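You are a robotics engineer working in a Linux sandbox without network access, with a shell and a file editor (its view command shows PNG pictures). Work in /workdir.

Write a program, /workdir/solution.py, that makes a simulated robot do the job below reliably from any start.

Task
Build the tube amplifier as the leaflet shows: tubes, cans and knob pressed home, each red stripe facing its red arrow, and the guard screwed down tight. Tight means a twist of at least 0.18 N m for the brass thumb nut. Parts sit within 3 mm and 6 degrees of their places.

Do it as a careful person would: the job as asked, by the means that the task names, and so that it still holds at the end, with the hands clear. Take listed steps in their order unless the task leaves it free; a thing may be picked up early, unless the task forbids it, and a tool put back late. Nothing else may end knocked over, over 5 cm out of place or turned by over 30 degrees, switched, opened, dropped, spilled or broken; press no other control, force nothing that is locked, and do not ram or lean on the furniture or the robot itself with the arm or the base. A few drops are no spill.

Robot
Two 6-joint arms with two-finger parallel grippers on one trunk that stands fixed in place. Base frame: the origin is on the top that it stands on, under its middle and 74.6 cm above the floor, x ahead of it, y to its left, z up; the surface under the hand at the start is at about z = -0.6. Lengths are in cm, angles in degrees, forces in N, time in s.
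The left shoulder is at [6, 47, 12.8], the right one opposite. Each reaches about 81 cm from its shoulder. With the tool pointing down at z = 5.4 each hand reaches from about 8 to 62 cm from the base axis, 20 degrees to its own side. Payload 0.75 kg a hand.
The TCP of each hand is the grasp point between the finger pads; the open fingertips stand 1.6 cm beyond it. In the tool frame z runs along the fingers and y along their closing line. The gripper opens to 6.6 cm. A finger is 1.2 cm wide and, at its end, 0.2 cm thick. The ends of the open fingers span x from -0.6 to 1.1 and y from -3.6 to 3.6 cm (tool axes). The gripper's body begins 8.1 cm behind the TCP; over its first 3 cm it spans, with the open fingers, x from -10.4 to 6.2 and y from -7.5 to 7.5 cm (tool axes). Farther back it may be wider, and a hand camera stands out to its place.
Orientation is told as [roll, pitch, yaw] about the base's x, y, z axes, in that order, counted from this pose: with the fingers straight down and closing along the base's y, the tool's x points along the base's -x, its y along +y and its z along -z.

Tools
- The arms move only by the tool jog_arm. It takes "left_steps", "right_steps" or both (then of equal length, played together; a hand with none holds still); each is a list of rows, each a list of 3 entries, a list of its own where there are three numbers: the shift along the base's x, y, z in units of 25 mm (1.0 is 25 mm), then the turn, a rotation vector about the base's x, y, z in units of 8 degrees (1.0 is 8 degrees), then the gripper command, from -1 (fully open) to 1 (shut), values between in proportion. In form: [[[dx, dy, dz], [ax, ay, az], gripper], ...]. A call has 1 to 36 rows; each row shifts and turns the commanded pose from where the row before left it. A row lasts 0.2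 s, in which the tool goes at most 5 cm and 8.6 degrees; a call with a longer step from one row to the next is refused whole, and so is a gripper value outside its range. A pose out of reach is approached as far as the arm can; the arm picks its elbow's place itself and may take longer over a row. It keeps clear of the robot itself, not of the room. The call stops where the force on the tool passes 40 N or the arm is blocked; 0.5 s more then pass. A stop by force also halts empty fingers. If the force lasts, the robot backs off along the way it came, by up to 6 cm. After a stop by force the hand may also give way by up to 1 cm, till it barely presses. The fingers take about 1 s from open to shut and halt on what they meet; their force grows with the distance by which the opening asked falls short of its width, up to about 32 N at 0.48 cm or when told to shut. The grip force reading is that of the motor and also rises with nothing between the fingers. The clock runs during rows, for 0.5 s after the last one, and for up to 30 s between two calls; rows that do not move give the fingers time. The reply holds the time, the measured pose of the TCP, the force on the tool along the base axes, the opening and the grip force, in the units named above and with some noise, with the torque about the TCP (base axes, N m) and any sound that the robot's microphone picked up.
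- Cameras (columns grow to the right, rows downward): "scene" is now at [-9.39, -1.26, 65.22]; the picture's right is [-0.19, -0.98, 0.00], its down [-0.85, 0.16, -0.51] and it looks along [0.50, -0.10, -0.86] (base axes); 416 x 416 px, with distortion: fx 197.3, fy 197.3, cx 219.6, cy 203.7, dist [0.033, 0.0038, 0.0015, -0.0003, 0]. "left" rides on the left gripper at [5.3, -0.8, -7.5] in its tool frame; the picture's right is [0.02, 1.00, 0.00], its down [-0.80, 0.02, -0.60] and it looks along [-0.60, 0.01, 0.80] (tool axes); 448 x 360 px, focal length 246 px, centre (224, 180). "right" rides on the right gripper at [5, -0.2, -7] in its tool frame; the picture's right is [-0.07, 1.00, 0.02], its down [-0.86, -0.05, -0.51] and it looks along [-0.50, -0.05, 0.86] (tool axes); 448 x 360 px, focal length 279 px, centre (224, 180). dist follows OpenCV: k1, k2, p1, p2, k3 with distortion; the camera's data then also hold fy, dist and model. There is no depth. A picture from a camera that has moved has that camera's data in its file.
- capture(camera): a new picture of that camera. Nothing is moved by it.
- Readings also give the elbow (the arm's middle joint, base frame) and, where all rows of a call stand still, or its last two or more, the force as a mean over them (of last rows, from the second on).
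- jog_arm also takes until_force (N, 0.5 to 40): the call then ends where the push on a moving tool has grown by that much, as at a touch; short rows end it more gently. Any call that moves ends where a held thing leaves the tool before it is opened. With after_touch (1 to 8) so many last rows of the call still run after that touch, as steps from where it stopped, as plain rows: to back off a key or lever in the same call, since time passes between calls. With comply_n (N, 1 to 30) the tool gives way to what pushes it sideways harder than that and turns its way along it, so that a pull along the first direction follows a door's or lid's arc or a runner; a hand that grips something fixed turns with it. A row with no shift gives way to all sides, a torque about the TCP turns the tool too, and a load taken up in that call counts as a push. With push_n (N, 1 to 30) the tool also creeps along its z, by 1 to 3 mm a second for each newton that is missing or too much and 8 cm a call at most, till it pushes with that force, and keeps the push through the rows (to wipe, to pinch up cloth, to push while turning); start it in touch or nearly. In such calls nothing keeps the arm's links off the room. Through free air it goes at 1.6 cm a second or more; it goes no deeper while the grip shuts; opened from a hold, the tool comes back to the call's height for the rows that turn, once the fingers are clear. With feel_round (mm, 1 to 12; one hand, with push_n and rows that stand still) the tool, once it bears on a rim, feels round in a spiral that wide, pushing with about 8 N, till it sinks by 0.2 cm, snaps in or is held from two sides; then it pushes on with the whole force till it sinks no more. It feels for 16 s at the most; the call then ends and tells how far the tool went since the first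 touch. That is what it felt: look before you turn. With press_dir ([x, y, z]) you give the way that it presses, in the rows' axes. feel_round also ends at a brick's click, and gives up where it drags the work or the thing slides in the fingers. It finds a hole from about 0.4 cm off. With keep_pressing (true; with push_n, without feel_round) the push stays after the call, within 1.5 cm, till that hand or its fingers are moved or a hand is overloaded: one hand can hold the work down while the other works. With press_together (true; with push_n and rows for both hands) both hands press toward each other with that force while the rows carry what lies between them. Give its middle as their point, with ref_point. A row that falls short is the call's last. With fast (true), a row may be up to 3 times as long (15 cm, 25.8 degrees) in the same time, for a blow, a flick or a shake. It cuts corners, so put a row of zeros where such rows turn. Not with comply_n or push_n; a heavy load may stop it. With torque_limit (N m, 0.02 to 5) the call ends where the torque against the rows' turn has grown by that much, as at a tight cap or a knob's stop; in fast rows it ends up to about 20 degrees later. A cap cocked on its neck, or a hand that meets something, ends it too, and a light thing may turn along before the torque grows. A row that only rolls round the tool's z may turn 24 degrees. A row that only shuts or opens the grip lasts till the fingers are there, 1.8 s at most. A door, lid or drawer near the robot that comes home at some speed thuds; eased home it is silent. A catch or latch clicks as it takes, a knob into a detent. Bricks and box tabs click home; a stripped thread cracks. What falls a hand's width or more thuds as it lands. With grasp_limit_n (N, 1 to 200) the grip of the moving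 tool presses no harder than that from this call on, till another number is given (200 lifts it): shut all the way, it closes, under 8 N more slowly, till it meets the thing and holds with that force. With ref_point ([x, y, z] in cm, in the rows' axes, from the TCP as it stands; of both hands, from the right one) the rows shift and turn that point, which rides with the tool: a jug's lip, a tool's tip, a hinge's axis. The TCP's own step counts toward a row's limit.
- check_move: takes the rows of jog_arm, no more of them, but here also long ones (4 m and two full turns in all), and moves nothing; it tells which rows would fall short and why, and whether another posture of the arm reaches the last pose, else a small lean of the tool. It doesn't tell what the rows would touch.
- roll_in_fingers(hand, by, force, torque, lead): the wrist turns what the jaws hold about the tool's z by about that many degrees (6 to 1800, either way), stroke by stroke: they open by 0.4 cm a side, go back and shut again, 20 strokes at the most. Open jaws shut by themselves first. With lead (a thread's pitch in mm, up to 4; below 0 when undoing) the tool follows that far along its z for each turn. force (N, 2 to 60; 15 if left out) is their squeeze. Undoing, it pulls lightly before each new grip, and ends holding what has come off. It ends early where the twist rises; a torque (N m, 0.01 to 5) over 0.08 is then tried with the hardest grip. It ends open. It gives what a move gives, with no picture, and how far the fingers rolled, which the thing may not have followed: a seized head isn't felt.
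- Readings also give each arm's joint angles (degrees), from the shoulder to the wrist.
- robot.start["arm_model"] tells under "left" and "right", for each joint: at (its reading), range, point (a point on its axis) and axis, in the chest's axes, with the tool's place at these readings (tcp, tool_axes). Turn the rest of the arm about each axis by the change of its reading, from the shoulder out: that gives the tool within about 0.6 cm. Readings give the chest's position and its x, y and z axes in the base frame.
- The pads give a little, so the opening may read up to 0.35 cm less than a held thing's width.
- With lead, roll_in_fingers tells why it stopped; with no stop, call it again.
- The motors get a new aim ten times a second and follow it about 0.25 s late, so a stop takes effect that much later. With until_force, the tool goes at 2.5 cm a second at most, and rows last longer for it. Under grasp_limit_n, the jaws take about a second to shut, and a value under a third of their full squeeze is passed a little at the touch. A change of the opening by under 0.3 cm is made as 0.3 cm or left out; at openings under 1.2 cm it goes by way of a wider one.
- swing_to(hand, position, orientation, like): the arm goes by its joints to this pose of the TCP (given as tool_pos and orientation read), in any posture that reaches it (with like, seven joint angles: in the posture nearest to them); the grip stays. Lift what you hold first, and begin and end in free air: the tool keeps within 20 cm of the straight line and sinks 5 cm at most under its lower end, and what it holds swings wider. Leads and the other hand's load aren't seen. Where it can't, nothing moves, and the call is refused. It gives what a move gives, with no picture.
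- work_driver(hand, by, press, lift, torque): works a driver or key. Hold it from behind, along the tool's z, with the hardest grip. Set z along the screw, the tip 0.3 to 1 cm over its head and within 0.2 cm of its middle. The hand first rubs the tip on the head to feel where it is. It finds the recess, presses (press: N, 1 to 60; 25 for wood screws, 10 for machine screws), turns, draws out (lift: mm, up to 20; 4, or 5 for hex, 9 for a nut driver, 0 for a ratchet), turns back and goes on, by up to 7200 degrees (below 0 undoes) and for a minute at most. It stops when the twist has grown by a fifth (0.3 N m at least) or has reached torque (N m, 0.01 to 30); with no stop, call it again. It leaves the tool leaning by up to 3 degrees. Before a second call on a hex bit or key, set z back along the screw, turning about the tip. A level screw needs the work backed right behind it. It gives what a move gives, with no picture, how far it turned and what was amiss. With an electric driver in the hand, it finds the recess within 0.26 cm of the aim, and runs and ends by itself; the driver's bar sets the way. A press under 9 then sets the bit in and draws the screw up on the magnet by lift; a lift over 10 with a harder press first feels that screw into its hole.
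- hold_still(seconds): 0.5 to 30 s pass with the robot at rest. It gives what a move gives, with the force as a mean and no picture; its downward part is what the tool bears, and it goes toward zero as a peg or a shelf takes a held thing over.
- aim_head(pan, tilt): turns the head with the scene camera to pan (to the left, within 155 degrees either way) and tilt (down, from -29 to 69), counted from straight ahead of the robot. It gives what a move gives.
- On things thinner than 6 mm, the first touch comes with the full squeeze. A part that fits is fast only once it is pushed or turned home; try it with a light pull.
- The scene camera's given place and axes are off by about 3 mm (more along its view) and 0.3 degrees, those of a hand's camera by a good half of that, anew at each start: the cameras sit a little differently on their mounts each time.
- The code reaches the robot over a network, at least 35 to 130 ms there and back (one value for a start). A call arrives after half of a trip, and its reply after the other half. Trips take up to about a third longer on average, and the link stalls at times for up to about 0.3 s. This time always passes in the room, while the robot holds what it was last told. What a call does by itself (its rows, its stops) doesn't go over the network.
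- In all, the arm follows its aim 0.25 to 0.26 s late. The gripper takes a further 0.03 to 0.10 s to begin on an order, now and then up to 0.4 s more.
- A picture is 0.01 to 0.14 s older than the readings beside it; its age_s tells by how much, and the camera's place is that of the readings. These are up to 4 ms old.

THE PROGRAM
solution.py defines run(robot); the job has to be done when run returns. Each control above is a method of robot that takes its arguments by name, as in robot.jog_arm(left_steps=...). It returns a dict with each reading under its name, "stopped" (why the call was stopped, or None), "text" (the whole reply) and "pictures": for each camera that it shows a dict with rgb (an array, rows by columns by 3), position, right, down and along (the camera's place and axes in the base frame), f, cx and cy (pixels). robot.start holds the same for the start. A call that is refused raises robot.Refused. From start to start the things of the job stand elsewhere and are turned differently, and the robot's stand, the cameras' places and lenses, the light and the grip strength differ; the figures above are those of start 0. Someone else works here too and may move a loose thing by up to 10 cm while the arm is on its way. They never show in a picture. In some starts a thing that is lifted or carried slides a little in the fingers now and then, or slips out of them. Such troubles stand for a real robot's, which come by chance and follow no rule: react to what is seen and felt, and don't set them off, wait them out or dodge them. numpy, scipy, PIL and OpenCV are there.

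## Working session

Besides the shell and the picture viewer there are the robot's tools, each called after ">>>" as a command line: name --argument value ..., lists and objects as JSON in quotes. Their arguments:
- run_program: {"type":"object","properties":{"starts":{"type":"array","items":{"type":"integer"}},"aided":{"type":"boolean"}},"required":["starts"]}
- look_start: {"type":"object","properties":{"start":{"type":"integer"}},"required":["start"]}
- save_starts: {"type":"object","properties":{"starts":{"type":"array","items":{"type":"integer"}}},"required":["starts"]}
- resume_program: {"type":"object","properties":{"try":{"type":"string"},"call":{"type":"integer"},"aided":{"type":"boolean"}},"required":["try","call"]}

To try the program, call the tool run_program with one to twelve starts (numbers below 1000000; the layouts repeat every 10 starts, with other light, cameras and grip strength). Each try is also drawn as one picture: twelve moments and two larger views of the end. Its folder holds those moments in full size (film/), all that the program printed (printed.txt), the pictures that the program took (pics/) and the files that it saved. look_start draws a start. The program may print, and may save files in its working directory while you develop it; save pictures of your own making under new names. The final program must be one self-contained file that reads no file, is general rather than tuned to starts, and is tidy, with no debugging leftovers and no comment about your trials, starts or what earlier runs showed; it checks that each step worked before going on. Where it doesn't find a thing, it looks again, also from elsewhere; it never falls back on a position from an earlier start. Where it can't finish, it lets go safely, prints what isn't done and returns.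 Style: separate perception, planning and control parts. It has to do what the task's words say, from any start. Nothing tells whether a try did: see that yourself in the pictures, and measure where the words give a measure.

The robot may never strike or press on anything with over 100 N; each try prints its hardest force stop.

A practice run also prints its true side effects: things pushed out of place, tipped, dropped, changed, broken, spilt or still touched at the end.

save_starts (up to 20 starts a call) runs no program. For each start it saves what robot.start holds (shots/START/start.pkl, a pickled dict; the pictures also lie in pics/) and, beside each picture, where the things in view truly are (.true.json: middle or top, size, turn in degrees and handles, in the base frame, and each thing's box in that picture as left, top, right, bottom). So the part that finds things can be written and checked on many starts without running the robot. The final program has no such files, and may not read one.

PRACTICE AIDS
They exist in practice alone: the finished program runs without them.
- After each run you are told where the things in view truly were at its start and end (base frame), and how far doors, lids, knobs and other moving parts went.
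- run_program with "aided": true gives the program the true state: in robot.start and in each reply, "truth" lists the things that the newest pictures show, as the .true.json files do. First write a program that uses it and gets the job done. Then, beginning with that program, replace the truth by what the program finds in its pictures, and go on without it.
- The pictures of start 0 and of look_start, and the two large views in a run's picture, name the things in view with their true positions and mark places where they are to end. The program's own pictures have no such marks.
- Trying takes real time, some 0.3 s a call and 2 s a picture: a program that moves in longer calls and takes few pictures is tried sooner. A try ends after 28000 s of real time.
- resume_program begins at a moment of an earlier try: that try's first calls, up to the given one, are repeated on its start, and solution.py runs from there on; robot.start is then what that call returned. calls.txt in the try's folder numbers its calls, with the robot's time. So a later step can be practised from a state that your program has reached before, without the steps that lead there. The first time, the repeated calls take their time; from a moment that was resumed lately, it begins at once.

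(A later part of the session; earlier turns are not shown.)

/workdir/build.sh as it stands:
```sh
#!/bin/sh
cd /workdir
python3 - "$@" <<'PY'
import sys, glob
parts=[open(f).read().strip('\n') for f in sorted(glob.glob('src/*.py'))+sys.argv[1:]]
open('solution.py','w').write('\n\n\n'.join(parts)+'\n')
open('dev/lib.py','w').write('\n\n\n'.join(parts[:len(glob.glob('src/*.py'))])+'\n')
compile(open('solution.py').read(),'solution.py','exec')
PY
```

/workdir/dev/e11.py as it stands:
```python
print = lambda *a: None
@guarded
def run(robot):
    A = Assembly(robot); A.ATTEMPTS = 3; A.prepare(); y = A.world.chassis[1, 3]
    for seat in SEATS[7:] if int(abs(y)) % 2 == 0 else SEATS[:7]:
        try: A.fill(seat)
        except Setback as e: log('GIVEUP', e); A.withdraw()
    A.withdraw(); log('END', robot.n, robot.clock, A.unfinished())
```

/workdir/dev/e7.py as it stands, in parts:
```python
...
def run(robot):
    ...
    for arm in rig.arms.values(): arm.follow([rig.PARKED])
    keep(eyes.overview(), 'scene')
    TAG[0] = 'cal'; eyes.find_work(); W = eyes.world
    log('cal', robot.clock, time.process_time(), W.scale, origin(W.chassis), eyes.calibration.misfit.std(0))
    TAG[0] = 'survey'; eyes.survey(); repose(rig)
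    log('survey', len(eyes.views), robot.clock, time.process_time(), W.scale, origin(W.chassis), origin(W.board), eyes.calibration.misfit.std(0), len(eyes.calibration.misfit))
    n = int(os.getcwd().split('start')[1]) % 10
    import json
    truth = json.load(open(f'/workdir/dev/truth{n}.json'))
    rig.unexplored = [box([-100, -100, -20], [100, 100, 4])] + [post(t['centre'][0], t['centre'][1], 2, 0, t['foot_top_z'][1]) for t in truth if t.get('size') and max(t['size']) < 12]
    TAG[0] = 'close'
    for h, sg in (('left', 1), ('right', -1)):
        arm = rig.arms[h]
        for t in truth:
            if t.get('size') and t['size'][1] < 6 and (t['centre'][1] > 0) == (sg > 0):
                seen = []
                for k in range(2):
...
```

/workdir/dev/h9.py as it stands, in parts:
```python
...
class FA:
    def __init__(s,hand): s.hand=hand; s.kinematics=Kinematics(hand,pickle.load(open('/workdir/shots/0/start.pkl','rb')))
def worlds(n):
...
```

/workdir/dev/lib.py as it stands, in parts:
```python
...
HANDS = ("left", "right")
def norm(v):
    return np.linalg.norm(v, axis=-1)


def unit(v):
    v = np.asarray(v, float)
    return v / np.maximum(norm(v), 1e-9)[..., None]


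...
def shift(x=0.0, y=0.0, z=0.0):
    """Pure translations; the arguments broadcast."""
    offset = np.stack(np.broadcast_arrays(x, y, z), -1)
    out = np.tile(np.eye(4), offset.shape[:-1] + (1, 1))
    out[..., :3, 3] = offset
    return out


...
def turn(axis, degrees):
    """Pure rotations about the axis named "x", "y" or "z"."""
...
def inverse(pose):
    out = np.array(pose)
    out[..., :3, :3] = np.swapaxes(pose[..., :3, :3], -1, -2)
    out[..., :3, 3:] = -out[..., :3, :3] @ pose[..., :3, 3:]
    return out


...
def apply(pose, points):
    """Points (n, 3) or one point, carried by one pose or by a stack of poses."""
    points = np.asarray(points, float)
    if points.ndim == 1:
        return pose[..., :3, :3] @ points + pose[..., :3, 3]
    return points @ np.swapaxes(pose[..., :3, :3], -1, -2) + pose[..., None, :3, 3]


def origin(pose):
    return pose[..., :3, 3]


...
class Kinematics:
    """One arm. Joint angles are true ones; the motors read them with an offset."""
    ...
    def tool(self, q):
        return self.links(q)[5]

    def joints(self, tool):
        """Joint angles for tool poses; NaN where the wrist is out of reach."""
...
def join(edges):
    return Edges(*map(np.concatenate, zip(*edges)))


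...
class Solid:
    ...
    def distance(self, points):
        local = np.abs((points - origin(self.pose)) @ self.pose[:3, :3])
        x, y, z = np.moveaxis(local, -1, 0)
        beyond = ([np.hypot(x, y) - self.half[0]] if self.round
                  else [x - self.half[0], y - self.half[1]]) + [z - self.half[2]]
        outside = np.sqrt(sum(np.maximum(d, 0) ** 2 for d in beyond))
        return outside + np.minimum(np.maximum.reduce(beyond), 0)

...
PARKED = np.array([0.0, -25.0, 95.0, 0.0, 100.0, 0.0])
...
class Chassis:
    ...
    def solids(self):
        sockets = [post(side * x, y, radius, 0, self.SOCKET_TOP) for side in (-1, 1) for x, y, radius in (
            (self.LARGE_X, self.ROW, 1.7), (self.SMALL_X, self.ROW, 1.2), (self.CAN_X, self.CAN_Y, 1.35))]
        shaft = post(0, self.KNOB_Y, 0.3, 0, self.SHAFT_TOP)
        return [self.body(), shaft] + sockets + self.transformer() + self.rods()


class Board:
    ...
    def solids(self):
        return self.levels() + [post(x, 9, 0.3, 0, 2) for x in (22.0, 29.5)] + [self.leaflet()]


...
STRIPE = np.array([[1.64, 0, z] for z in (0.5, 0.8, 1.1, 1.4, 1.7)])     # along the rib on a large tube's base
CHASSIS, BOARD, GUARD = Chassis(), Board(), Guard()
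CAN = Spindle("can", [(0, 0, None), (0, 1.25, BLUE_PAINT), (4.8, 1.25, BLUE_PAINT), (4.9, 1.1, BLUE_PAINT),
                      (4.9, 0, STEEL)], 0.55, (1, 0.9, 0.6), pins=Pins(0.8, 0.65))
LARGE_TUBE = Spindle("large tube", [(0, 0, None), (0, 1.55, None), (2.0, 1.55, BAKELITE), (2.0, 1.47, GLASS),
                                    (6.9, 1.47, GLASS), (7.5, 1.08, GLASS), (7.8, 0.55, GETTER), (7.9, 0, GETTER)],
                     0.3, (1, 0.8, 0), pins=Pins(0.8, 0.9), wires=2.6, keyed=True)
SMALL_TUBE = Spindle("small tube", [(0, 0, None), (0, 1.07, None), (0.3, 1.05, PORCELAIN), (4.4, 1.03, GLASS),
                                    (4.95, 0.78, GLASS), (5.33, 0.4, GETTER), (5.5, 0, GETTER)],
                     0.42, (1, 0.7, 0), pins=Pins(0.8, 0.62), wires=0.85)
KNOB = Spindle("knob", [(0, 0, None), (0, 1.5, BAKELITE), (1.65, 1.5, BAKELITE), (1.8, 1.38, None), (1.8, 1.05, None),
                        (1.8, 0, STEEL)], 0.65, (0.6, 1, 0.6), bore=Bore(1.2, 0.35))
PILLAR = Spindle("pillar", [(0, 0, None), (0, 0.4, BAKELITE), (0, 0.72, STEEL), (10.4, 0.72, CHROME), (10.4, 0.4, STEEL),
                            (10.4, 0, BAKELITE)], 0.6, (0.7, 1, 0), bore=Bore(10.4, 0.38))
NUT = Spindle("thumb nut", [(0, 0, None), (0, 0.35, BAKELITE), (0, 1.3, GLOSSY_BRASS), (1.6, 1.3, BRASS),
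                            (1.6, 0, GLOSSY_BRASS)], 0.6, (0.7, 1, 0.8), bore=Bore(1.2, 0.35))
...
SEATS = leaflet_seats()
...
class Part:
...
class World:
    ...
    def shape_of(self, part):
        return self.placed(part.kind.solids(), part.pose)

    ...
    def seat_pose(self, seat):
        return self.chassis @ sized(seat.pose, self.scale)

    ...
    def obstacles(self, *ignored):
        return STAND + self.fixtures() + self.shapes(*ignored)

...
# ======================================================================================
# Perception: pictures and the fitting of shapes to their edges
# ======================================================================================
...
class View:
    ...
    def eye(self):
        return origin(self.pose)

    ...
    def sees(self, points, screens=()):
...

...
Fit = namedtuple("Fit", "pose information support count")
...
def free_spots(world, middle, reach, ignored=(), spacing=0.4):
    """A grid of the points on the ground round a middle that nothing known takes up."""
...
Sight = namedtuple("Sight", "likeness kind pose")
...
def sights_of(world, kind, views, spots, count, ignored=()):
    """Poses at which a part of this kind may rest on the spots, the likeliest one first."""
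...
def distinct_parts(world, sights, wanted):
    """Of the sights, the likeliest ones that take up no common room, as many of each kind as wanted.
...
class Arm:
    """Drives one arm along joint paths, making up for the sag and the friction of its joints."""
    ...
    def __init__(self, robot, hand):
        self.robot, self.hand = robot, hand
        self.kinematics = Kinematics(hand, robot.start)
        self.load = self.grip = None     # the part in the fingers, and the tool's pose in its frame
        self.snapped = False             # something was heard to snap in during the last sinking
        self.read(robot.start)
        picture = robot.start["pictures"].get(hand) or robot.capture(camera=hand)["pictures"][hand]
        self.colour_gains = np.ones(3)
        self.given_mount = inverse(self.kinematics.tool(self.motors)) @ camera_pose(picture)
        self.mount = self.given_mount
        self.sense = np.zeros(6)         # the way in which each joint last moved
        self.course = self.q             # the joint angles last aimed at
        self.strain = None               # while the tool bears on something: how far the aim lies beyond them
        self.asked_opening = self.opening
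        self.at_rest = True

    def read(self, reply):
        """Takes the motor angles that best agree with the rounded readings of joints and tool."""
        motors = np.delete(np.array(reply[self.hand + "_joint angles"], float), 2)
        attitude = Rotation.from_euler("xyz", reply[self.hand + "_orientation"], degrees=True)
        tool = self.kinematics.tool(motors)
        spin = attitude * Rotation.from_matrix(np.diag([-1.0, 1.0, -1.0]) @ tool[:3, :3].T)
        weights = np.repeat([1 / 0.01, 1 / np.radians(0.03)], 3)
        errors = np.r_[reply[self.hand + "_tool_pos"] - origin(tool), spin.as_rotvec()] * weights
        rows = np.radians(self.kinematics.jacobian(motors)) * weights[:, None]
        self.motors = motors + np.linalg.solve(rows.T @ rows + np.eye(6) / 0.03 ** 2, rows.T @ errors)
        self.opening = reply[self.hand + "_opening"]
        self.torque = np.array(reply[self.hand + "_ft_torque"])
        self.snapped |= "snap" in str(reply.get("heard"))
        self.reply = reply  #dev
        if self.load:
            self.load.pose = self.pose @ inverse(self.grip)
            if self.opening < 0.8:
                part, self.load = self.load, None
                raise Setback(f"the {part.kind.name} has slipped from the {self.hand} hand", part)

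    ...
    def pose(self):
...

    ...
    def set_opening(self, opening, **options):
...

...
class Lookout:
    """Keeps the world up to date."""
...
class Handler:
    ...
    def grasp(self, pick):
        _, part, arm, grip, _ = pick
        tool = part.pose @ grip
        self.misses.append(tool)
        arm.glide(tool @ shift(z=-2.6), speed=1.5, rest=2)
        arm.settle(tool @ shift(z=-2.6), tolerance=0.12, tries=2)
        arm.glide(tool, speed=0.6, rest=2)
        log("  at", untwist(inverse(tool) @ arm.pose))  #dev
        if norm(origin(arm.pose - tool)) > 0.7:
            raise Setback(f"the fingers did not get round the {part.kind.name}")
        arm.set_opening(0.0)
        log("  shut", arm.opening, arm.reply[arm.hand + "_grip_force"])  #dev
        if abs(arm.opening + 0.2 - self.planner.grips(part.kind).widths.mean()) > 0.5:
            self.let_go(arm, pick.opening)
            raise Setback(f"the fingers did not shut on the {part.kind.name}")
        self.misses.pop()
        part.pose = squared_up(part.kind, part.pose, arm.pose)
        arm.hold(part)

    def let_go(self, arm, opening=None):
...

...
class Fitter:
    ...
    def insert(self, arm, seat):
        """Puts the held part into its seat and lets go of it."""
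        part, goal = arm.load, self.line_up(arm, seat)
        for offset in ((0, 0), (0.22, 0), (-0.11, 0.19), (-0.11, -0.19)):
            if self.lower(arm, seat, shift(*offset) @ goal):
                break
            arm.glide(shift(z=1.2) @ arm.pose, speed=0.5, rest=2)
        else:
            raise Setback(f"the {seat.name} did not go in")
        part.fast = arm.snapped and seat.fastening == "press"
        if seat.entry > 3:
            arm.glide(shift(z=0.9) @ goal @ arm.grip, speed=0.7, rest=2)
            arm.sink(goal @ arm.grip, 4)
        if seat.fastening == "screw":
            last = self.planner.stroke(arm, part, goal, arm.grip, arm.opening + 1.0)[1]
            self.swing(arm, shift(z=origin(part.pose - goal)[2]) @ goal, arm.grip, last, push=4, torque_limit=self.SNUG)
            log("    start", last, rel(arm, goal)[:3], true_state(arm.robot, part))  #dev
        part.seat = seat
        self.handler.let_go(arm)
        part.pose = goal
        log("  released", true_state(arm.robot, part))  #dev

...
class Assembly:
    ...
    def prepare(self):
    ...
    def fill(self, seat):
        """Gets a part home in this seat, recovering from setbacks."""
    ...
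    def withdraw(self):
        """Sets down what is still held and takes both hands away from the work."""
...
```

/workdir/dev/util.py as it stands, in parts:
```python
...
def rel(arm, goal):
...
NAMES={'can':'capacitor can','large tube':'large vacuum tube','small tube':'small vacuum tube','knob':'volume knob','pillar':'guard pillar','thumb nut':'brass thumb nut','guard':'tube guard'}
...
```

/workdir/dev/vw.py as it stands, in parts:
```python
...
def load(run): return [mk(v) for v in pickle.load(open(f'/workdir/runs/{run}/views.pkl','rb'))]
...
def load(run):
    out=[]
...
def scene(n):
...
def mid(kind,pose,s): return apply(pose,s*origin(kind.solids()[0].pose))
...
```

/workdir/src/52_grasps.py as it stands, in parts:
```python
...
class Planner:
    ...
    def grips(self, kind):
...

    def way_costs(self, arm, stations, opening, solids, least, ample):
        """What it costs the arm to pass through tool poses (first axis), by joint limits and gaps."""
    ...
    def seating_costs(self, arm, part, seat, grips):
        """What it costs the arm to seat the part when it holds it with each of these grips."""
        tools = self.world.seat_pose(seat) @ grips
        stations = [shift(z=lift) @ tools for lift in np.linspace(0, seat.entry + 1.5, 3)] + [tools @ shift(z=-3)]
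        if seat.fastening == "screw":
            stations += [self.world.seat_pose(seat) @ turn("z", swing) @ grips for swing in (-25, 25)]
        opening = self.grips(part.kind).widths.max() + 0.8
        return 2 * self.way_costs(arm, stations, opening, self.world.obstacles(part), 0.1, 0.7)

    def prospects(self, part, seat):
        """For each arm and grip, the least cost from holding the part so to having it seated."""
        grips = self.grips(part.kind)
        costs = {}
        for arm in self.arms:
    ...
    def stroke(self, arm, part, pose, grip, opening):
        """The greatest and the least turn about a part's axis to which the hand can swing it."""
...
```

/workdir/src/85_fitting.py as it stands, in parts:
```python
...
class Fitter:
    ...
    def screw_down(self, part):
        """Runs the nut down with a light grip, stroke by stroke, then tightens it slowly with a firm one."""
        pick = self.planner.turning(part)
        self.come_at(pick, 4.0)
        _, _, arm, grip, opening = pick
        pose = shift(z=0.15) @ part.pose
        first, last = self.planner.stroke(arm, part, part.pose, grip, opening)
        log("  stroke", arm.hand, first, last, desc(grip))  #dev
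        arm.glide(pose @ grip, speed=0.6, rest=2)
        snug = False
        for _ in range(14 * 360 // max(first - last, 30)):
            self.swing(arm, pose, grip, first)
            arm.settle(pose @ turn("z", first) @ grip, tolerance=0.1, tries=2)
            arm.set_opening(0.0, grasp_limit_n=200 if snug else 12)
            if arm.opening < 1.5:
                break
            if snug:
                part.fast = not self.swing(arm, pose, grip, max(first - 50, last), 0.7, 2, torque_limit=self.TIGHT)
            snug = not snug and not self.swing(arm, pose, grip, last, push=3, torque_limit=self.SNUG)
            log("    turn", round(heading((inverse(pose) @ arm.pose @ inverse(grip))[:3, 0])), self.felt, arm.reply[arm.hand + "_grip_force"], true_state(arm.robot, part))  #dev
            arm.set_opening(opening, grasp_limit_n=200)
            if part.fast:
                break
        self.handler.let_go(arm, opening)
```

>>> run_program --starts '[0,2,3,9]' --aided true

```text
start 0: the program crashed; ended at 156 s after 66 calls; force stops 0; side effects: none; picture: runs/016_start0/film.png
truly, at the start (base frame, cm): amplifier chassis middle [41.1, -12.3, 8.8], turned 102.0 degrees; guard pillar middle [47.3, -33.2, 5.5], turned -23.0 degrees; guard pillar middle [49.8, -38.2, 5.5], turned 105.0 degrees; tube guard middle [28.2, -37.3, 2.0], turned 92.0 degrees; large vacuum tube middle [45.4, 13.1, 1.9], turned 160.0 degrees; large vacuum tube middle [41.4, 25.6, 1.9], turned -1.0 degrees; small vacuum tube middle [23.5, 0.7, 1.4], turned -48.0 degrees; small vacuum tube middle [18.9, 14.1, 0.4], turned 175.0 degrees; capacitor can middle [48.6, 7.9, 1.6], turned 26.0 degrees; capacitor can middle [24.8, -8.6, 1.6], turned 79.0 degrees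; brass thumb nut middle [24.0, -43.5, 1.2], turned -147.0 degrees; brass thumb nut middle [20.5, -14.8, 0.2], turned -1.0 degrees; volume knob middle [15.7, 18.8, 0.3], turned 43.0 degrees; amplifier project board middle [38.1, -10.8, 0.9], turned -88.0 degrees; amplifier leaflet middle [66.6, 5.3, 12.3], turned -90.0 degrees; duster middle [33.9, -66.9, 0.9], its own corners [[28.1, -65.1, 0.6], [29.0, -73.2, -0.5], [41.8, -60.1, -0.5], [36.3, -53.1, -0.3]], 32% lying open
truly, at the end (base frame, cm): amplifier chassis middle [41.1, -12.3, 8.8], turned 102.0 degrees; guard pillar middle [47.3, -33.2, 5.5], turned -23.0 degrees; guard pillar middle [49.8, -38.2, 5.5], turned 105.0 degrees; tube guard middle [28.2, -37.3, 2.0], turned 92.0 degrees; large vacuum tube middle [45.4, 13.1, 1.9], turned 160.0 degrees; large vacuum tube middle [41.4, 25.6, 1.9], turned -1.0 degrees; small vacuum tube middle [23.5, 0.7, 1.4], turned -48.0 degrees; small vacuum tube middle [18.9, 14.1, 0.4], turned 175.0 degrees; capacitor can middle [48.6, 7.9, 1.6], turned 26.0 degrees; capacitor can middle [24.8, -8.6, 1.6], turned 79.0 degrees; brass thumb nut middle [24.0, -43.5, 1.2], turned -147.0 degrees; brass thumb nut middle [20.5, -14.8, 0.2], turned -1.0 degrees; volume knob middle [15.7, 18.8, 0.3], turned 43.0 degrees; purple band t-shirt middle [30.9, 48.5, 3.8], its own corners (two of the hem, then the upper outer ends) [[17.9, 48.1, -0.1], [31.6, 51.0, -0.4], [21.1, 35.9, -0.5], [22.8, 54.6, -0.5]], the middle of its top edge [43.9, 46.1, -0.1], 13% lying open; duster middle [33.9, -66.9, 0.9], its own corners [[28.1, -65.1, 0.6], [29.0, -73.2, -0.5], [41.8, -60.1, -0.5], [36.3, -53.1, -0.3]], 32% lying open
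Traceback (most recent call last):
  File "solution.py", line 2636, in run
    try: f(Spy(robot))
         ~^^^^^^^^^^^^
  File "solution.py", line 2645, in run
    A = Assembly(robot); A.ATTEMPTS = 3; A.prepare(); y = A.world.chassis[1, 3]
                                         ~~~~~~~~~^^
  File "solution.py", line 2507, in prepare
    self.lookout.find_parts()
    ~~~~~~~~~~~~~~~~~~~~~~~^^
  File "solution.py", line 2050, in find_parts
    log("found", [(p.kind.name[:3], origin(p.pose).round().astype(int).tolist(), round(float(p.l), 2)) for p in world.parts if not p.seat])  #dev
    ~~~^^^^^^^^^^^^^^^^^^^^^^^^^^^^^^^^^^^^^^^^^^^^^^^^^^^^^^^^^^^^^^^^^^^^^^^^^^^^^^^^^^^^^^^^^^^^^^^^^^^^^^^^^^^^^^^^^^^^^^^^^^^^^^^^^^^^
  File "solution.py", line 2576, in log
    with open('log.txt', 'a') as f: print(*a, file=f)
                                    ~~~~~^^^^^^^^^^^^
TypeError: <lambda>() got an unexpected keyword argument 'file'

During handling of the above exception, another exception occurred:

Traceback (most recent call last):
  File "solution.py", line 2637, in run
    except Exception: log(traceback.format_exc()); print(traceback.format_exc()[-200:])
                      ~~~^^^^^^^^^^^^^^^^^^^^^^^^
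  File "solution.py", line 2576, in log
    with open('log.txt', 'a') as f: print(*a, file=f)
                                    ~~~~~^^^^^^^^^^^^
TypeError: <lambda>() got an unexpected keyword argument 'file'

start 2: the program crashed; ended at 162 s after 66 calls; force stops 0; side effects: none; picture: runs/016_start2/film.png
truly, at the start (base frame, cm): amplifier chassis middle [40.1, 6.2, 8.4], turned -95.0 degrees; guard pillar middle [42.8, -17.5, 5.3], turned 75.0 degrees; guard pillar middle [41.1, -22.3, 5.3], turned 106.0 degrees; tube guard middle [24.6, -18.4, 2.1], turned 86.0 degrees; large vacuum tube middle [44.3, 28.0, 1.9], turned -92.0 degrees; large vacuum tube middle [47.9, 36.8, 1.9], turned 128.0 degrees; small vacuum tube middle [20.5, 18.2, 0.8], turned -106.0 degrees; small vacuum tube middle [26.8, 18.9, 1.5], turned -173.0 degrees; capacitor can middle [42.2, 23.6, 1.7], turned -29.0 degrees; capacitor can middle [19.6, 26.8, 0.8], turned 109.0 degrees; brass thumb nut middle [15.3, 0.1, 0.3], turned 156.0 degrees; brass thumb nut middle [26.1, 1.9, 1.3], turned 43.0 degrees; volume knob middle [22.0, 6.0, 1.4], turned -142.0 degrees; amplifier project board middle [37.0, 5.2, 1.0], turned -95.0 degrees
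truly, at the end (base frame, cm): amplifier chassis middle [40.1, 6.2, 8.4], turned -95.0 degrees; guard pillar middle [42.8, -17.5, 5.3], turned 75.0 degrees; guard pillar middle [41.1, -22.3, 5.3], turned 106.0 degrees; tube guard middle [24.6, -18.4, 2.1], turned 86.0 degrees; large vacuum tube middle [44.3, 28.0, 1.9], turned -92.0 degrees; large vacuum tube middle [47.9, 36.8, 1.9], turned 128.0 degrees; small vacuum tube middle [20.5, 18.2, 0.8], turned -106.0 degrees; small vacuum tube middle [26.8, 18.9, 1.5], turned -173.0 degrees; capacitor can middle [42.2, 23.6, 1.7], turned -29.0 degrees; capacitor can middle [19.6, 26.8, 0.8], turned 109.0 degrees; brass thumb nut middle [15.3, 0.1, 0.3], turned 156.0 degrees; brass thumb nut middle [26.1, 1.9, 1.3], turned 43.0 degrees; volume knob middle [22.0, 6.0, 1.4], turned -142.0 degrees; duster middle [26.3, -50.0, 1.1], its own corners [[20.7, -47.5, 0.8], [20.6, -55.7, -0.3], [34.8, -44.2, -0.3], [30.2, -36.6, -0.2]], 32% lying open; purple band t-shirt middle [36.8, 64.9, 4.0], its own corners (two of the hem, then the upper outer ends) [[23.8, 66.1, 0.0], [37.8, 67.3, -0.2], [25.5, 53.6, -0.3], [29.5, 72.0, -0.3]], the middle of its top edge [49.3, 61.0, 0.1], 13% lying open
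Traceback (most recent call last):
  File "solution.py", line 2636, in run
    try: f(Spy(robot))
         ~^^^^^^^^^^^^
  File "solution.py", line 2645, in run
    A = Assembly(robot); A.ATTEMPTS = 3; A.prepare(); y = A.world.chassis[1, 3]
                                         ~~~~~~~~~^^
  File "solution.py", line 2507, in prepare
    self.lookout.find_parts()
    ~~~~~~~~~~~~~~~~~~~~~~~^^
  File "solution.py", line 2050, in find_parts
    log("found", [(p.kind.name[:3], origin(p.pose).round().astype(int).tolist(), round(float(p.l), 2)) for p in world.parts if not p.seat])  #dev
    ~~~^^^^^^^^^^^^^^^^^^^^^^^^^^^^^^^^^^^^^^^^^^^^^^^^^^^^^^^^^^^^^^^^^^^^^^^^^^^^^^^^^^^^^^^^^^^^^^^^^^^^^^^^^^^^^^^^^^^^^^^^^^^^^^^^^^^^
  File "solution.py", line 2576, in log
    with open('log.txt', 'a') as f: print(*a, file=f)
                                    ~~~~~^^^^^^^^^^^^
TypeError: <lambda>() got an unexpected keyword argument 'file'

During handling of the above exception, another exception occurred:

Traceback (most recent call last):
  File "solution.py", line 2637, in run
    except Exception: log(traceback.format_exc()); print(traceback.format_exc()[-200:])
                      ~~~^^^^^^^^^^^^^^^^^^^^^^^^
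  File "solution.py", line 2576, in log
    with open('log.txt', 'a') as f: print(*a, file=f)
                                    ~~~~~^^^^^^^^^^^^
TypeError: <lambda>() got an unexpected keyword argument 'file'

start 3: the program crashed; ended at 150 s after 64 calls; force stops 0; side effects: none; picture: runs/016_start3/film.png
truly, at the start (base frame, cm): amplifier chassis middle [37.6, 17.2, 8.7], turned -92.0 degrees; guard pillar middle [40.2, -2.8, 5.5], turned 65.0 degrees; guard pillar middle [43.8, -11.2, 5.5], turned -150.0 degrees; tube guard middle [22.9, -8.1, 2.0], turned 88.0 degrees; large vacuum tube middle [43.7, 54.0, 1.9], turned -40.0 degrees; large vacuum tube middle [45.5, 43.7, 1.9], turned 22.0 degrees; small vacuum tube middle [21.6, 24.9, 1.4], turned -79.0 degrees; small vacuum tube middle [17.3, 56.2, 0.5], turned 149.0 degrees; capacitor can middle [39.8, 32.8, 1.6], turned -24.0 degrees; capacitor can middle [20.1, 20.5, 1.6], turned -100.0 degrees; brass thumb nut middle [15.6, -8.4, 0.2], turned 134.0 degrees; brass thumb nut middle [14.1, 7.7, 0.2], turned -42.0 degrees; volume knob middle [16.1, 31.7, 0.3], turned -7.0 degrees; duster middle [26.3, -38.4, 0.9], its own corners [[20.6, -36.1, 0.7], [20.9, -44.2, -0.5], [34.7, -32.1, -0.5], [29.7, -24.7, -0.3]], 32% lying open; amplifier project board middle [34.7, 17.3, 0.9], turned -92.0 degrees
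truly, at the end (base frame, cm): amplifier chassis middle [37.6, 17.2, 8.7], turned -92.0 degrees; guard pillar middle [40.2, -2.8, 5.5], turned 65.0 degrees; guard pillar middle [43.8, -11.2, 5.5], turned -150.0 degrees; tube guard middle [22.9, -8.1, 2.0], turned 88.0 degrees; large vacuum tube middle [43.7, 54.0, 1.9], turned -40.0 degrees; large vacuum tube middle [45.5, 43.7, 1.9], turned 22.0 degrees; small vacuum tube middle [21.6, 24.9, 1.4], turned -79.0 degrees; small vacuum tube middle [17.3, 56.2, 0.5], turned 149.0 degrees; capacitor can middle [39.8, 32.8, 1.6], turned -24.0 degrees; capacitor can middle [20.1, 20.5, 1.6], turned -100.0 degrees; brass thumb nut middle [15.6, -8.4, 0.2], turned 134.0 degrees; brass thumb nut middle [14.1, 7.7, 0.2], turned -42.0 degrees; volume knob middle [16.1, 31.7, 0.3], turned -7.0 degrees; duster middle [26.3, -38.4, 0.9], its own corners [[20.6, -36.1, 0.7], [20.9, -44.2, -0.5], [34.7, -32.1, -0.5], [29.7, -24.7, -0.3]], 32% lying open; purple band t-shirt middle [32.0, 77.0, 3.8], its own corners (two of the hem, then the upper outer ends) [[19.0, 77.6, -0.1], [32.9, 79.4, -0.4], [21.2, 65.2, -0.5], [24.4, 83.7, -0.5]], the middle of its top edge [44.7, 73.6, -0.1], 13% lying open; amplifier project board middle [34.7, 17.3, 0.9], turned -92.0 degrees
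Traceback (most recent call last):
  File "solution.py", line 2636, in run
    try: f(Spy(robot))
         ~^^^^^^^^^^^^
  File "solution.py", line 2645, in run
    A = Assembly(robot); A.ATTEMPTS = 3; A.prepare(); y = A.world.chassis[1, 3]
                                         ~~~~~~~~~^^
  File "solution.py", line 2507, in prepare
    self.lookout.find_parts()
    ~~~~~~~~~~~~~~~~~~~~~~~^^
  File "solution.py", line 2050, in find_parts
    log("found", [(p.kind.name[:3], origin(p.pose).round().astype(int).tolist(), round(float(p.l), 2)) for p in world.parts if not p.seat])  #dev
    ~~~^^^^^^^^^^^^^^^^^^^^^^^^^^^^^^^^^^^^^^^^^^^^^^^^^^^^^^^^^^^^^^^^^^^^^^^^^^^^^^^^^^^^^^^^^^^^^^^^^^^^^^^^^^^^^^^^^^^^^^^^^^^^^^^^^^^^
  File "solution.py", line 2576, in log
    with open('log.txt', 'a') as f: print(*a, file=f)
                                    ~~~~~^^^^^^^^^^^^
TypeError: <lambda>() got an unexpected keyword argument 'file'

During handling of the above exception, another exception occurred:

Traceback (most recent call last):
  File "solution.py", line 2637, in run
    except Exception: log(traceback.format_exc()); print(traceback.format_exc()[-200:])
                      ~~~^^^^^^^^^^^^^^^^^^^^^^^^
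  File "solution.py", line 2576, in log
    with open('log.txt', 'a') as f: print(*a, file=f)
                                    ~~~~~^^^^^^^^^^^^
TypeError: <lambda>() got an unexpected keyword argument 'file'

start 9: the program crashed; ended at 165 s after 69 calls; force stops 0; side effects: none; picture: runs/016_start9/film.png
truly, at the start (base frame, cm): amplifier chassis middle [39.0, -3.4, 8.7], turned -91.0 degrees; guard pillar middle [44.2, -22.4, 5.6], turned 106.0 degrees; guard pillar middle [39.4, -28.9, 5.6], turned 22.0 degrees; tube guard middle [23.5, -26.3, 2.4], turned 62.0 degrees; large vacuum tube middle [36.9, 11.3, 2.2], turned -99.0 degrees; large vacuum tube middle [39.5, 25.4, 2.2], turned 173.0 degrees; small vacuum tube middle [22.9, 7.2, 1.8], turned -15.0 degrees; small vacuum tube middle [17.0, 6.5, 0.9], turned -78.0 degrees; capacitor can middle [43.3, 16.7, 2.0], turned 149.0 degrees; capacitor can middle [18.5, 24.7, 1.1], turned -165.0 degrees; brass thumb nut middle [27.4, -32.4, 1.6], turned 9.0 degrees; brass thumb nut middle [12.8, -29.9, 0.6], turned 105.0 degrees; volume knob middle [16.5, 15.3, 0.7], turned -159.0 degrees; amplifier project board middle [35.1, -2.0, 1.3], turned -93.0 degrees; amplifier leaflet middle [63.9, 13.3, 12.6], turned -95.0 degrees
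truly, at the end (base frame, cm): amplifier chassis middle [39.0, -3.4, 8.7], turned -91.0 degrees; guard pillar middle [44.2, -22.4, 5.6], turned 106.0 degrees; guard pillar middle [39.4, -28.9, 5.6], turned 22.0 degrees; tube guard middle [23.5, -26.3, 2.4], turned 62.0 degrees; large vacuum tube middle [36.9, 11.3, 2.2], turned -99.0 degrees; large vacuum tube middle [39.5, 25.4, 2.2], turned 173.0 degrees; small vacuum tube middle [22.9, 7.2, 1.8], turned -15.0 degrees; small vacuum tube middle [17.0, 6.5, 0.9], turned -78.0 degrees; capacitor can middle [43.3, 16.7, 2.0], turned 149.0 degrees; capacitor can middle [18.5, 24.7, 1.1], turned -165.0 degrees; brass thumb nut middle [27.4, -32.4, 1.6], turned 9.0 degrees; brass thumb nut middle [12.8, -29.9, 0.6], turned 105.0 degrees; volume knob middle [16.5, 15.3, 0.7], turned -159.0 degrees; purple band t-shirt middle [31.8, 56.8, 4.2], its own corners (two of the hem, then the upper outer ends) [[18.8, 57.4, 0.3], [32.7, 59.2, 0.1], [21.0, 45.0, 0.0], [24.2, 63.6, 0.0]], the middle of its top edge [44.5, 53.3, 0.4], 13% lying open; duster middle [25.5, -58.5, 1.4], its own corners [[19.8, -56.2, 1.1], [20.0, -64.4, -0.1], [33.8, -52.3, -0.1], [28.9, -44.9, 0.1]], 32% lying open
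Traceback (most recent call last):
  File "solution.py", line 2636, in run
    try: f(Spy(robot))
         ~^^^^^^^^^^^^
  File "solution.py", line 2645, in run
    A = Assembly(robot); A.ATTEMPTS = 3; A.prepare(); y = A.world.chassis[1, 3]
                                         ~~~~~~~~~^^
  File "solution.py", line 2507, in prepare
    self.lookout.find_parts()
    ~~~~~~~~~~~~~~~~~~~~~~~^^
  File "solution.py", line 2050, in find_parts
    log("found", [(p.kind.name[:3], origin(p.pose).round().astype(int).tolist(), round(float(p.l), 2)) for p in world.parts if not p.seat])  #dev
    ~~~^^^^^^^^^^^^^^^^^^^^^^^^^^^^^^^^^^^^^^^^^^^^^^^^^^^^^^^^^^^^^^^^^^^^^^^^^^^^^^^^^^^^^^^^^^^^^^^^^^^^^^^^^^^^^^^^^^^^^^^^^^^^^^^^^^^^
  File "solution.py", line 2576, in log
    with open('log.txt', 'a') as f: print(*a, file=f)
                                    ~~~~~^^^^^^^^^^^^
TypeError: <lambda>() got an unexpected keyword argument 'file'

During handling of the above exception, another exception occurred:

Traceback (most recent call last):
  File "solution.py", line 2637, in run
    except Exception: log(traceback.format_exc()); print(traceback.format_exc()[-200:])
                      ~~~^^^^^^^^^^^^^^^^^^^^^^^^
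  File "solution.py", line 2576, in log
    with open('log.txt', 'a') as f: print(*a, file=f)
                                    ~~~~~^^^^^^^^^^^^
TypeError: <lambda>() got an unexpected keyword argument 'file'
```

```bash
cd /workdir && sed -i '1d' dev/e11.py && python3 - <<'EOF'
import sys; sys.path.insert(0,'/workdir/dev'); from ed import *
sub('dev/util.py','''    with open('log.txt', 'a') as f: print(*a, file=f)
''','''    with open('log.txt', 'a') as f: f.write(' '.join(map(str, a)) + '\\n')
def print(*a): pass
''')
EOF
ls shots | head -20 | tr '\n' ' '; cd dev && cat > mkworlds.py <<'EOF'
import lib
lib.log=lambda *a:None; lib.show=lambda *a:None
from vw import *
import sys
for n in map(int,sys.argv[1].split(',')):
    V,W,T,off=scene(n); W.board=shift(z=.16)@W.board; S=[v for v in V if v.info['tag']=='survey']
    spots=free_spots(W,Lookout.WORK_MIDDLE,Lookout.WORK_REACH)
    P=distinct_parts(W,[s for k in KINDS.values() for s in sights_of(W,k,S,spots,12)],[s.kind for s in SEATS])
    bad=[(p.kind.name,origin(p.pose)) for p in P if min(norm(t['centre']+off-mid(p.kind,p.pose,W.scale)) for t in T if t['name']==NAMES[p.kind.name])>1.2]
    print(n,len(P),round(min(p.l for p in P),2),bad)
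    pickle.dump((W.scale,W.chassis,W.board,[(p.kind.name,p.pose) for p in P]),open(f'world{n}.pkl','wb'))
EOF
cat > mock.py <<'EOF'
import sys,os,pickle,time,traceback
os.makedirs('/tmp/mock',exist_ok=True); os.chdir('/tmp/mock')
exec(open('/workdir/solution.py').read())
VERB=len(sys.argv)>2; LINES=[]
def log(*a): LINES.append(' '.join(map(str,a)))
def show(*a): pass
def keep(*a,**k): return 0
true_state=true_error=lambda *a:''
KINDS={k.name:k for k in (CAN,LARGE_TUBE,SMALL_TUBE,KNOB,PILLAR,NUT,GUARD)}
class Fake:
    class Refused(Exception): pass
    def __init__(s):
        s.start=pickle.load(open('/workdir/shots/0/start.pkl','rb')); s.n=0; s.clock=0; s.truth=[]; s.turns=0
        s.k={h:Kinematics(h,s.start) for h in HANDS}; s.pose={h:s.k[h].tool(PARKED) for h in HANDS}; s.open={h:6.6 for h in HANDS}
        s.start.update(s.reply())
    def reply(s,**kw):
        r=dict(stopped=None,text='',pictures=s.start['pictures']); s.n+=1
        for h in HANDS:
            q=s.k[h].joints(s.pose[h]); assert np.isfinite(q).all()
            r.update({h+'_joint angles':np.insert(q,2,0),h+'_tool_pos':origin(s.pose[h]).copy(),h+'_orientation':Rotation.from_matrix(s.pose[h][:3,:3]@np.diag([-1,1,-1])).as_euler('xyz',degrees=True),h+'_opening':s.open[h],h+'_ft_torque':[0,0,0],h+'_force':[0,0,0],h+'_grip_force':0})
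        r.update(kw); return r
    def jog_arm(s,**kw):
        for h in HANDS:
            for d,a,g in kw.get(h+'_steps',[]):
                assert norm(np.array(d))<=2 and norm(np.array(a))<=1.075
                p=s.pose[h]; p[:3,3]+=2.5*np.array(d); p[:3,:3]=Rotation.from_rotvec(8*np.array(a),degrees=True).as_matrix()@p[:3,:3]; s.clock+=.2
                near=[2*q.kind.solids()[0].half[1]*s.W.scale-.2 for q in s.W.parts if s.W.shape_of(q)[0].distance(apply(p,[.3,0,1.2]))<.1]
                s.open[h]=max([(1-g)*3.3]+near[:1])
        s.clock=round(s.clock+.6,1)
        if 'torque_limit' in kw:
            s.turns+=1
            if s.turns%5 in (4,0): return s.reply(stopped='torque')
        return s.reply()
    def __getattr__(s,n): return lambda **k: s.reply()
Arm.aim=lambda s,q,sense:q-s.kinematics.offset
_sink=Arm.sink
def sink(s,tool,force,enough=0.1):
    h=_sink(s,tool,force,max(enough,0.15)); s.snapped=force>30; return h
Arm.sink=sink
recognise=lambda kind,scale,guess,*a:Sight(1.0,kind,guess)
search_pose=lambda kind,scale,guess,*a:Fit(guess,None,1,100)
likeness=lambda *a:1.0
Lookout.drift=lambda s,v:np.eye(4)
def read_stripe(s,part,views):
    if not part.kind.keyed: return 0.0
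    if not hasattr(part,'stripe'): part.stripe=RNG.uniform(-180,180)
    p=part.pose@turn('z',part.stripe); sq=max([unit((v.eye-origin(p))@p[:3,:2])[0] for v in views if v.sees(apply(p,STRIPE)).any()]+[0])
    if sq>.2: part.pose,part.stripe,part.oriented=p,0,True
    return sq
Lookout.read_stripe=read_stripe
for n in map(int,sys.argv[1].split(',')):
    RNG=np.random.default_rng(n); t0=time.time(); LINES.clear()
    sc,ch,bd,P=pickle.load(open(f'/workdir/dev/world{n%10}.pkl','rb')); W=World(sc,ch,bd,[Part(KINDS[k],p) for k,p in P])
    R=Fake(); R.W=W; A=Assembly(R)
    def find_work(s): s.world=s.rig.world=W
    Lookout.find_work=find_work; Lookout.find_parts=lambda s:None
    out=f'{n}:'
    try:
        A.prepare(); A.ATTEMPTS=3
        for seat in SEATS:
            k=len(LINES)
            try: A.fill(seat)
            except Setback as e: A.withdraw()
            new=[l.split() for l in LINES[k:]]
            out+=' '+seat.name[:2]+''.join({'pick':'P'+l[1],'pass':'H','set':'D','hold':'.','SETBACK':'\n   !'+' '.join(l[3:])+'\n','stroke':f'S{l[-3:-1]}'}.get(l[0],'') for l in new if len(l)>1)
        A.withdraw()
    except Exception: out+=traceback.format_exc()[-700:]
    sys.stdout.write(out+f' | {R.n} {R.clock:.0f} cpu {time.time()-t0:.0f}\n'); open(f'/tmp/mock/log{n}.txt','w').write('\n'.join(LINES))
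EOF
cd .. && ./build.sh dev/util.py dev/e11.py && cd dev && (python3 mkworlds.py 0,1,2,3,4 & python3 mkworlds.py 5,6,7,8,9; wait) && export OMP_NUM_THREADS=1 && timeout 400 python3 mock.py 0
```

```text
0 1 10 11 12 13 14 15 16 17 18 19 2 3 4 5 6 7 8 9 5 12 0.62 []
6 12 0.68 []
7 12 0.3 []
8 12 0.53 []
9 12 0.38 []
0 12 0.28 []
1 12 0.53 []
2 12 0.51 []
3 12 0.16 []
4 12 0.61 []
0: caP3.5
   !the can has slipped from the left hand
P3.7
   !the can has slipped from the left hand
P5.6
   !the can has slipped from the right hand
 caP0.9
   !the can has slipped from the left hand
P6.7
   !the can has slipped from the right hand
P4.5
   !the can has slipped from the right hand
 laP2.4
   !the large tube has slipped from the left hand
P2.4
   !the large tube has slipped from the left hand
P1.9
   !the large tube has slipped from the right hand
 laP0.5
   !the large tube has slipped from the right hand
P2.6
   !the large tube has slipped from the left hand
P3.4
   !the large tube has slipped from the right hand
 smP2.7
   !the small tube has slipped from the left hand
P2.7
   !the small tube has slipped from the left hand
P2.7
   !the small tube has slipped from the left hand
 smP2.6
   !the small tube has slipped from the left hand
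P2.7
   !the small tube has slipped from the left hand
P2.7
   !the small tube has slipped from the left hand
 knP2.5
   !the knob has slipped from the left hand
P2.5
   !the knob has slipped from the left hand
P2.7
   !the knob has slipped from the left hand
 piP0.7
   !the pillar has slipped from the right hand
P0.7
   !the pillar has slipped from the right hand
P1.6
   !the pillar has slipped from the right hand
 piP1.4
   !the pillar has slipped from the left hand
P1.4
   !the pillar has slipped from the left hand
P1.4
   !the pillar has slipped from the left hand
 guP0.4
   !the fingers did not shut on the guard
P0.4
   !the fingers did not shut on the guard
P1.5
   !the fingers did not shut on the guard
 thP0.4
   !the thumb nut has slipped from the right hand
P0.3
   !the thumb nut has slipped from the right hand
P0.3
   !the thumb nut has slipped from the right hand
 thP1.5
   !the thumb nut has slipped from the right hand
P1.5
   !the thumb nut has slipped from the right hand
P1.5
   !the thumb nut has slipped from the right hand
 | 564 1117 cpu 66
```

```bash
cd /workdir/dev && python3 - <<'EOF'
import sys; sys.path.insert(0,'/workdir/dev'); from ed import *
sub('dev/mock.py',"distance(apply(p,[.3,0,1.2]))<.1]","distance(apply(p,[.3,0,1.0]))<.45]","                s.open[h]=max([(1-g)*3.3]+near[:1])","                if g!=s.g.get(h): s.open[h]=max([(1-g)*3.3]+near[:1]); s.g[h]=g","s.turns=0\n","s.turns=0; s.g={}\n","A.ATTEMPTS=3","A.ATTEMPTS=2")
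EOF
export OMP_NUM_THREADS=1; (timeout 570 python3 mock.py 0,1,2,3,4 >/tmp/a.txt & timeout 570 python3 mock.py 5,6,7,8,9 >/tmp/b.txt; wait); cat /tmp/a.txt /tmp/b.txt | head -70
```

```text
0: caP3.5H.. caP3.8H.. laP2.4H... laP2.4H... smP2.7H.. smP4.6H.. knP2.5DP0.6.. piP0.7. piP1.2. guP0.4.. thP1.0..S['170', '-155'] thP2.2.
   !the right arm found no free way
.
   !the right arm found no free way
D | 539 1127 cpu 29
1: caP5.1H.H.. caP4.8H.H.. laP4.4H.H... laP4.8H.H... smP5.4H.H.. smP8.2H.H.. knP0.4.. piP1.4. piP0.9. guP1.6.. thP4.3DP2.4..
   !the left arm could not go straight to its goal

   !no hand can get at a part in its seat
 thP3.1DP1.1..S['155', '-170'] | 633 1329 cpu 38
2: caP5.3H.H.. caP6.1H.. laP5.2H.H... laP3.4H.. smP3.8H.. smP3.2H.. knP0.7.. piP1.8. piP0.8. guP1.9.. thP1.1..S['155', '-170'] thP1.5.
   !the right arm found no free way
.
   !the right arm found no free way
D | 541 1137 cpu 30
3: caP4.7H.H.. caP6.9H.. laP4.3H.H... laP4.5H.H.. smP5.4H.H.. smP8.2H.H.. knP0.4.. piP0.8. piP0.9. guP0.5.. thP1.0..S['170', '-155'] thP1.2..S['170', '-155']
   !the left arm could not go straight to its goal
 | 602 1311 cpu 31
4: caP5.6H.H.. caP6.6H.H.. laP3.2.. laP5.1H.H... smP5.4H.H.. smP5.6H.H.. knP0.5.. piP1.4. piP0.8. guP1.7.. thP3.0DP1.1..S['155', '-170'] thP3.1.
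   !the right arm found no free way
.
   !the right arm found no free way
D | 590 1248 cpu 35
5: caP3.7H.. caP2.8H.. laP3.3H... laP3.8H.. smP3.3H.. smP6.5H.. knP0.5.. piP1.0. piP0.7. guP0.4.. thP2.4..
   !the left arm could not go straight to its goal

   !no hand can get at a part in its seat
 thP1.0..S['170', '-155'] | 516 1072 cpu 27
6: caP4.9H.H.. caP5.2H.H.. laP4.7H.H... laP6.1H.H... smP5.6H.H.. smP7.2H.H.. knP0.8.. piP0.8. piP0.9. guP2.2.. thP1.0..S['155', '-170'] thP1.6..
   !the left arm could not go straight to its goal

   !no hand can get at a part in its seat
 | 598 1274 cpu 32
7: caP3.5H.. caP5.0H.. laP0.4.. laP4.6H.. smP3.0H.. smP3.3H.. knP2.5.. piP2.7H.. piP0.8. guP2.0.. thP1.1..S['155', '-170'] thP1.6..
   !the right arm could not go straight to its goal

   !no hand can get at a part in its seat
 | 519 1100 cpu 29
8: caP1.4. caP7.4H.. laP4.7H...H.H... laP4.8H.H... smP5.4H.. smP5.6H.H.. knP2.1.. piP0.8. piP2.7H.. guP3.2H.. thP2.3..
   !the right arm could not go straight to its goal

   !no hand can get at a part in its seat
 thP3.0DP1.1..S['155', '-170'] | 613 1344 cpu 36
9: caP4.9H.. caP3.8H.. laP3.6H... laP9.2H... smP3.0H.. smP3.0H.. knP1.0.. piP1.5. piP0.8. guP0.5.. thP3.1DP1.3..
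   !the left arm could not go straight to its goal

   !no hand can get at a part in its seat
 thP1.1..S['170', '-155'] | 539 1111 cpu 27
```

```bash
cd /workdir && python3 - <<'EOF'
import sys; sys.path.insert(0,'/workdir/dev'); from ed import *
sub('src/52_grasps.py','''        if seat.fastening == "screw":
            stations += [self.world.seat_pose(seat) @ turn("z", swing) @ grips for swing in (-25, 25)]
        opening = self.grips(part.kind).widths.max() + 0.8
        return 2 * self.way_costs(arm, stations, opening, self.world.obstacles(part), 0.1, 0.7)''',
'''        room = self.grips(part.kind).widths.max() + 0.8, self.world.obstacles(part), 0.1, 0.7
        costs = 2 * self.way_costs(arm, stations, *room)
        for swing in (-45, -90, -135, -180) if seat.fastening == "screw" else ():
            swung = self.world.seat_pose(seat) @ turn("z", swing) @ shift(z=seat.entry) @ grips
            rolled = np.abs(arm.kinematics.joints(swung) - arm.kinematics.joints(tools))[..., 5]
            costs += 0.4 * ~(np.isfinite(self.way_costs(arm, [swung], *room)) & (np.abs(rolled + swing) < 40))
        return costs''')
sub('src/85_fitting.py','''            if seat.fastening == "screw":
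                goal = goal @ turn("z", 0.7 * self.planner.stroke(arm, arm.load, goal, arm.grip, arm.opening + 1.0)[0])
''','',
'''        if seat.fastening == "screw":
            last = self.planner.stroke(arm, part, goal, arm.grip, arm.opening + 1.0)[1]
            self.swing(arm, shift(z=origin(part.pose - goal)[2]) @ goal, arm.grip, last, push=4, torque_limit=self.SNUG)
            log("    start", last, rel(arm, goal)[:3], true_state(arm.robot, part))  #dev
        part.seat = seat
        self.handler.let_go(arm)
        part.pose = goal
        log("  released", true_state(arm.robot, part))  #dev
''','''        entered, opening = shift(z=origin(part.pose - goal)[2]) @ goal, arm.opening + 1.1
        arm.load, part.seat, part.pose = None, seat, goal
        if seat.fastening == "screw":
            last = self.planner.stroke(arm, part, entered, arm.grip, opening)[1]
            self.swing(arm, entered, arm.grip, last, push=4, torque_limit=self.SNUG)
            log("    start", last, origin(arm.pose @ inverse(arm.grip) - goal), self.felt, true_state(arm.robot, part))  #dev
            arm.set_opening(opening)
            self.swing(arm, entered, arm.grip, 0)
        self.handler.let_go(arm, opening)
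        log("  released", true_state(arm.robot, part))  #dev
''',
'''            if arm.opening < 1.5:
                break
''','''            if arm.opening < 1.5:
                arm.set_opening(opening)
                break
''',
'''                break
        self.handler.let_go(arm, opening)
''','''                break
        self.swing(arm, pose, grip, 0)
        self.handler.let_go(arm, opening)
''')
EOF
./build.sh dev/util.py dev/e11.py; cd dev; export OMP_NUM_THREADS=1; (timeout 570 python3 mock.py 0,1,2,3,4 >/tmp/a.txt & timeout 570 python3 mock.py 5,6,7,8,9 >/tmp/b.txt; wait); cat /tmp/a.txt /tmp/b.txt | sed 's/ caP.*guP/ /' | head -40
```

```text
0: 0.4.. thP1.0..S['170', '-155'] thP3.2..S['70', '-75'] | 572 1208 cpu 31
1: 1.6.. thP5.2DP3.3..S['65', '-45'] thP3.1DP1.1..S['160', '-165'] | 669 1417 cpu 42
2: 1.9.. thP1.1..S['155', '-170'] thP2.4..S['85', '-90'] | 574 1223 cpu 32
3: 0.5.. thP1.0..S['165', '-160'] thP1.2..S['170', '-155'] | 609 1327 cpu 32
4: 1.7.. thP3.0DP1.1..S['165', '-160'] thP4.1..S['70', '-65'] | 626 1338 cpu 35
5: 0.4.. thP3.2..S['75', '-70'] thP1.0..S['165', '-160'] | 550 1153 cpu 29
6: 2.2.. thP1.0..S['170', '-155'] thP2.4..S['75', '-65'] | 628 1342 cpu 35
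7: 2.0.. thP1.1..S['165', '-160'] thP2.4..S['65', '-85'] | 549 1173 cpu 31
8: 3.2H.. thP3.5..S['40', '-60'] thP3.0DP1.1..S['170', '-155'] | 649 1426 cpu 38
9: 0.5.. thP3.1DP1.3..S['145', '-125'] thP1.1..S['165', '-160'] | 573 1214 cpu 29
```

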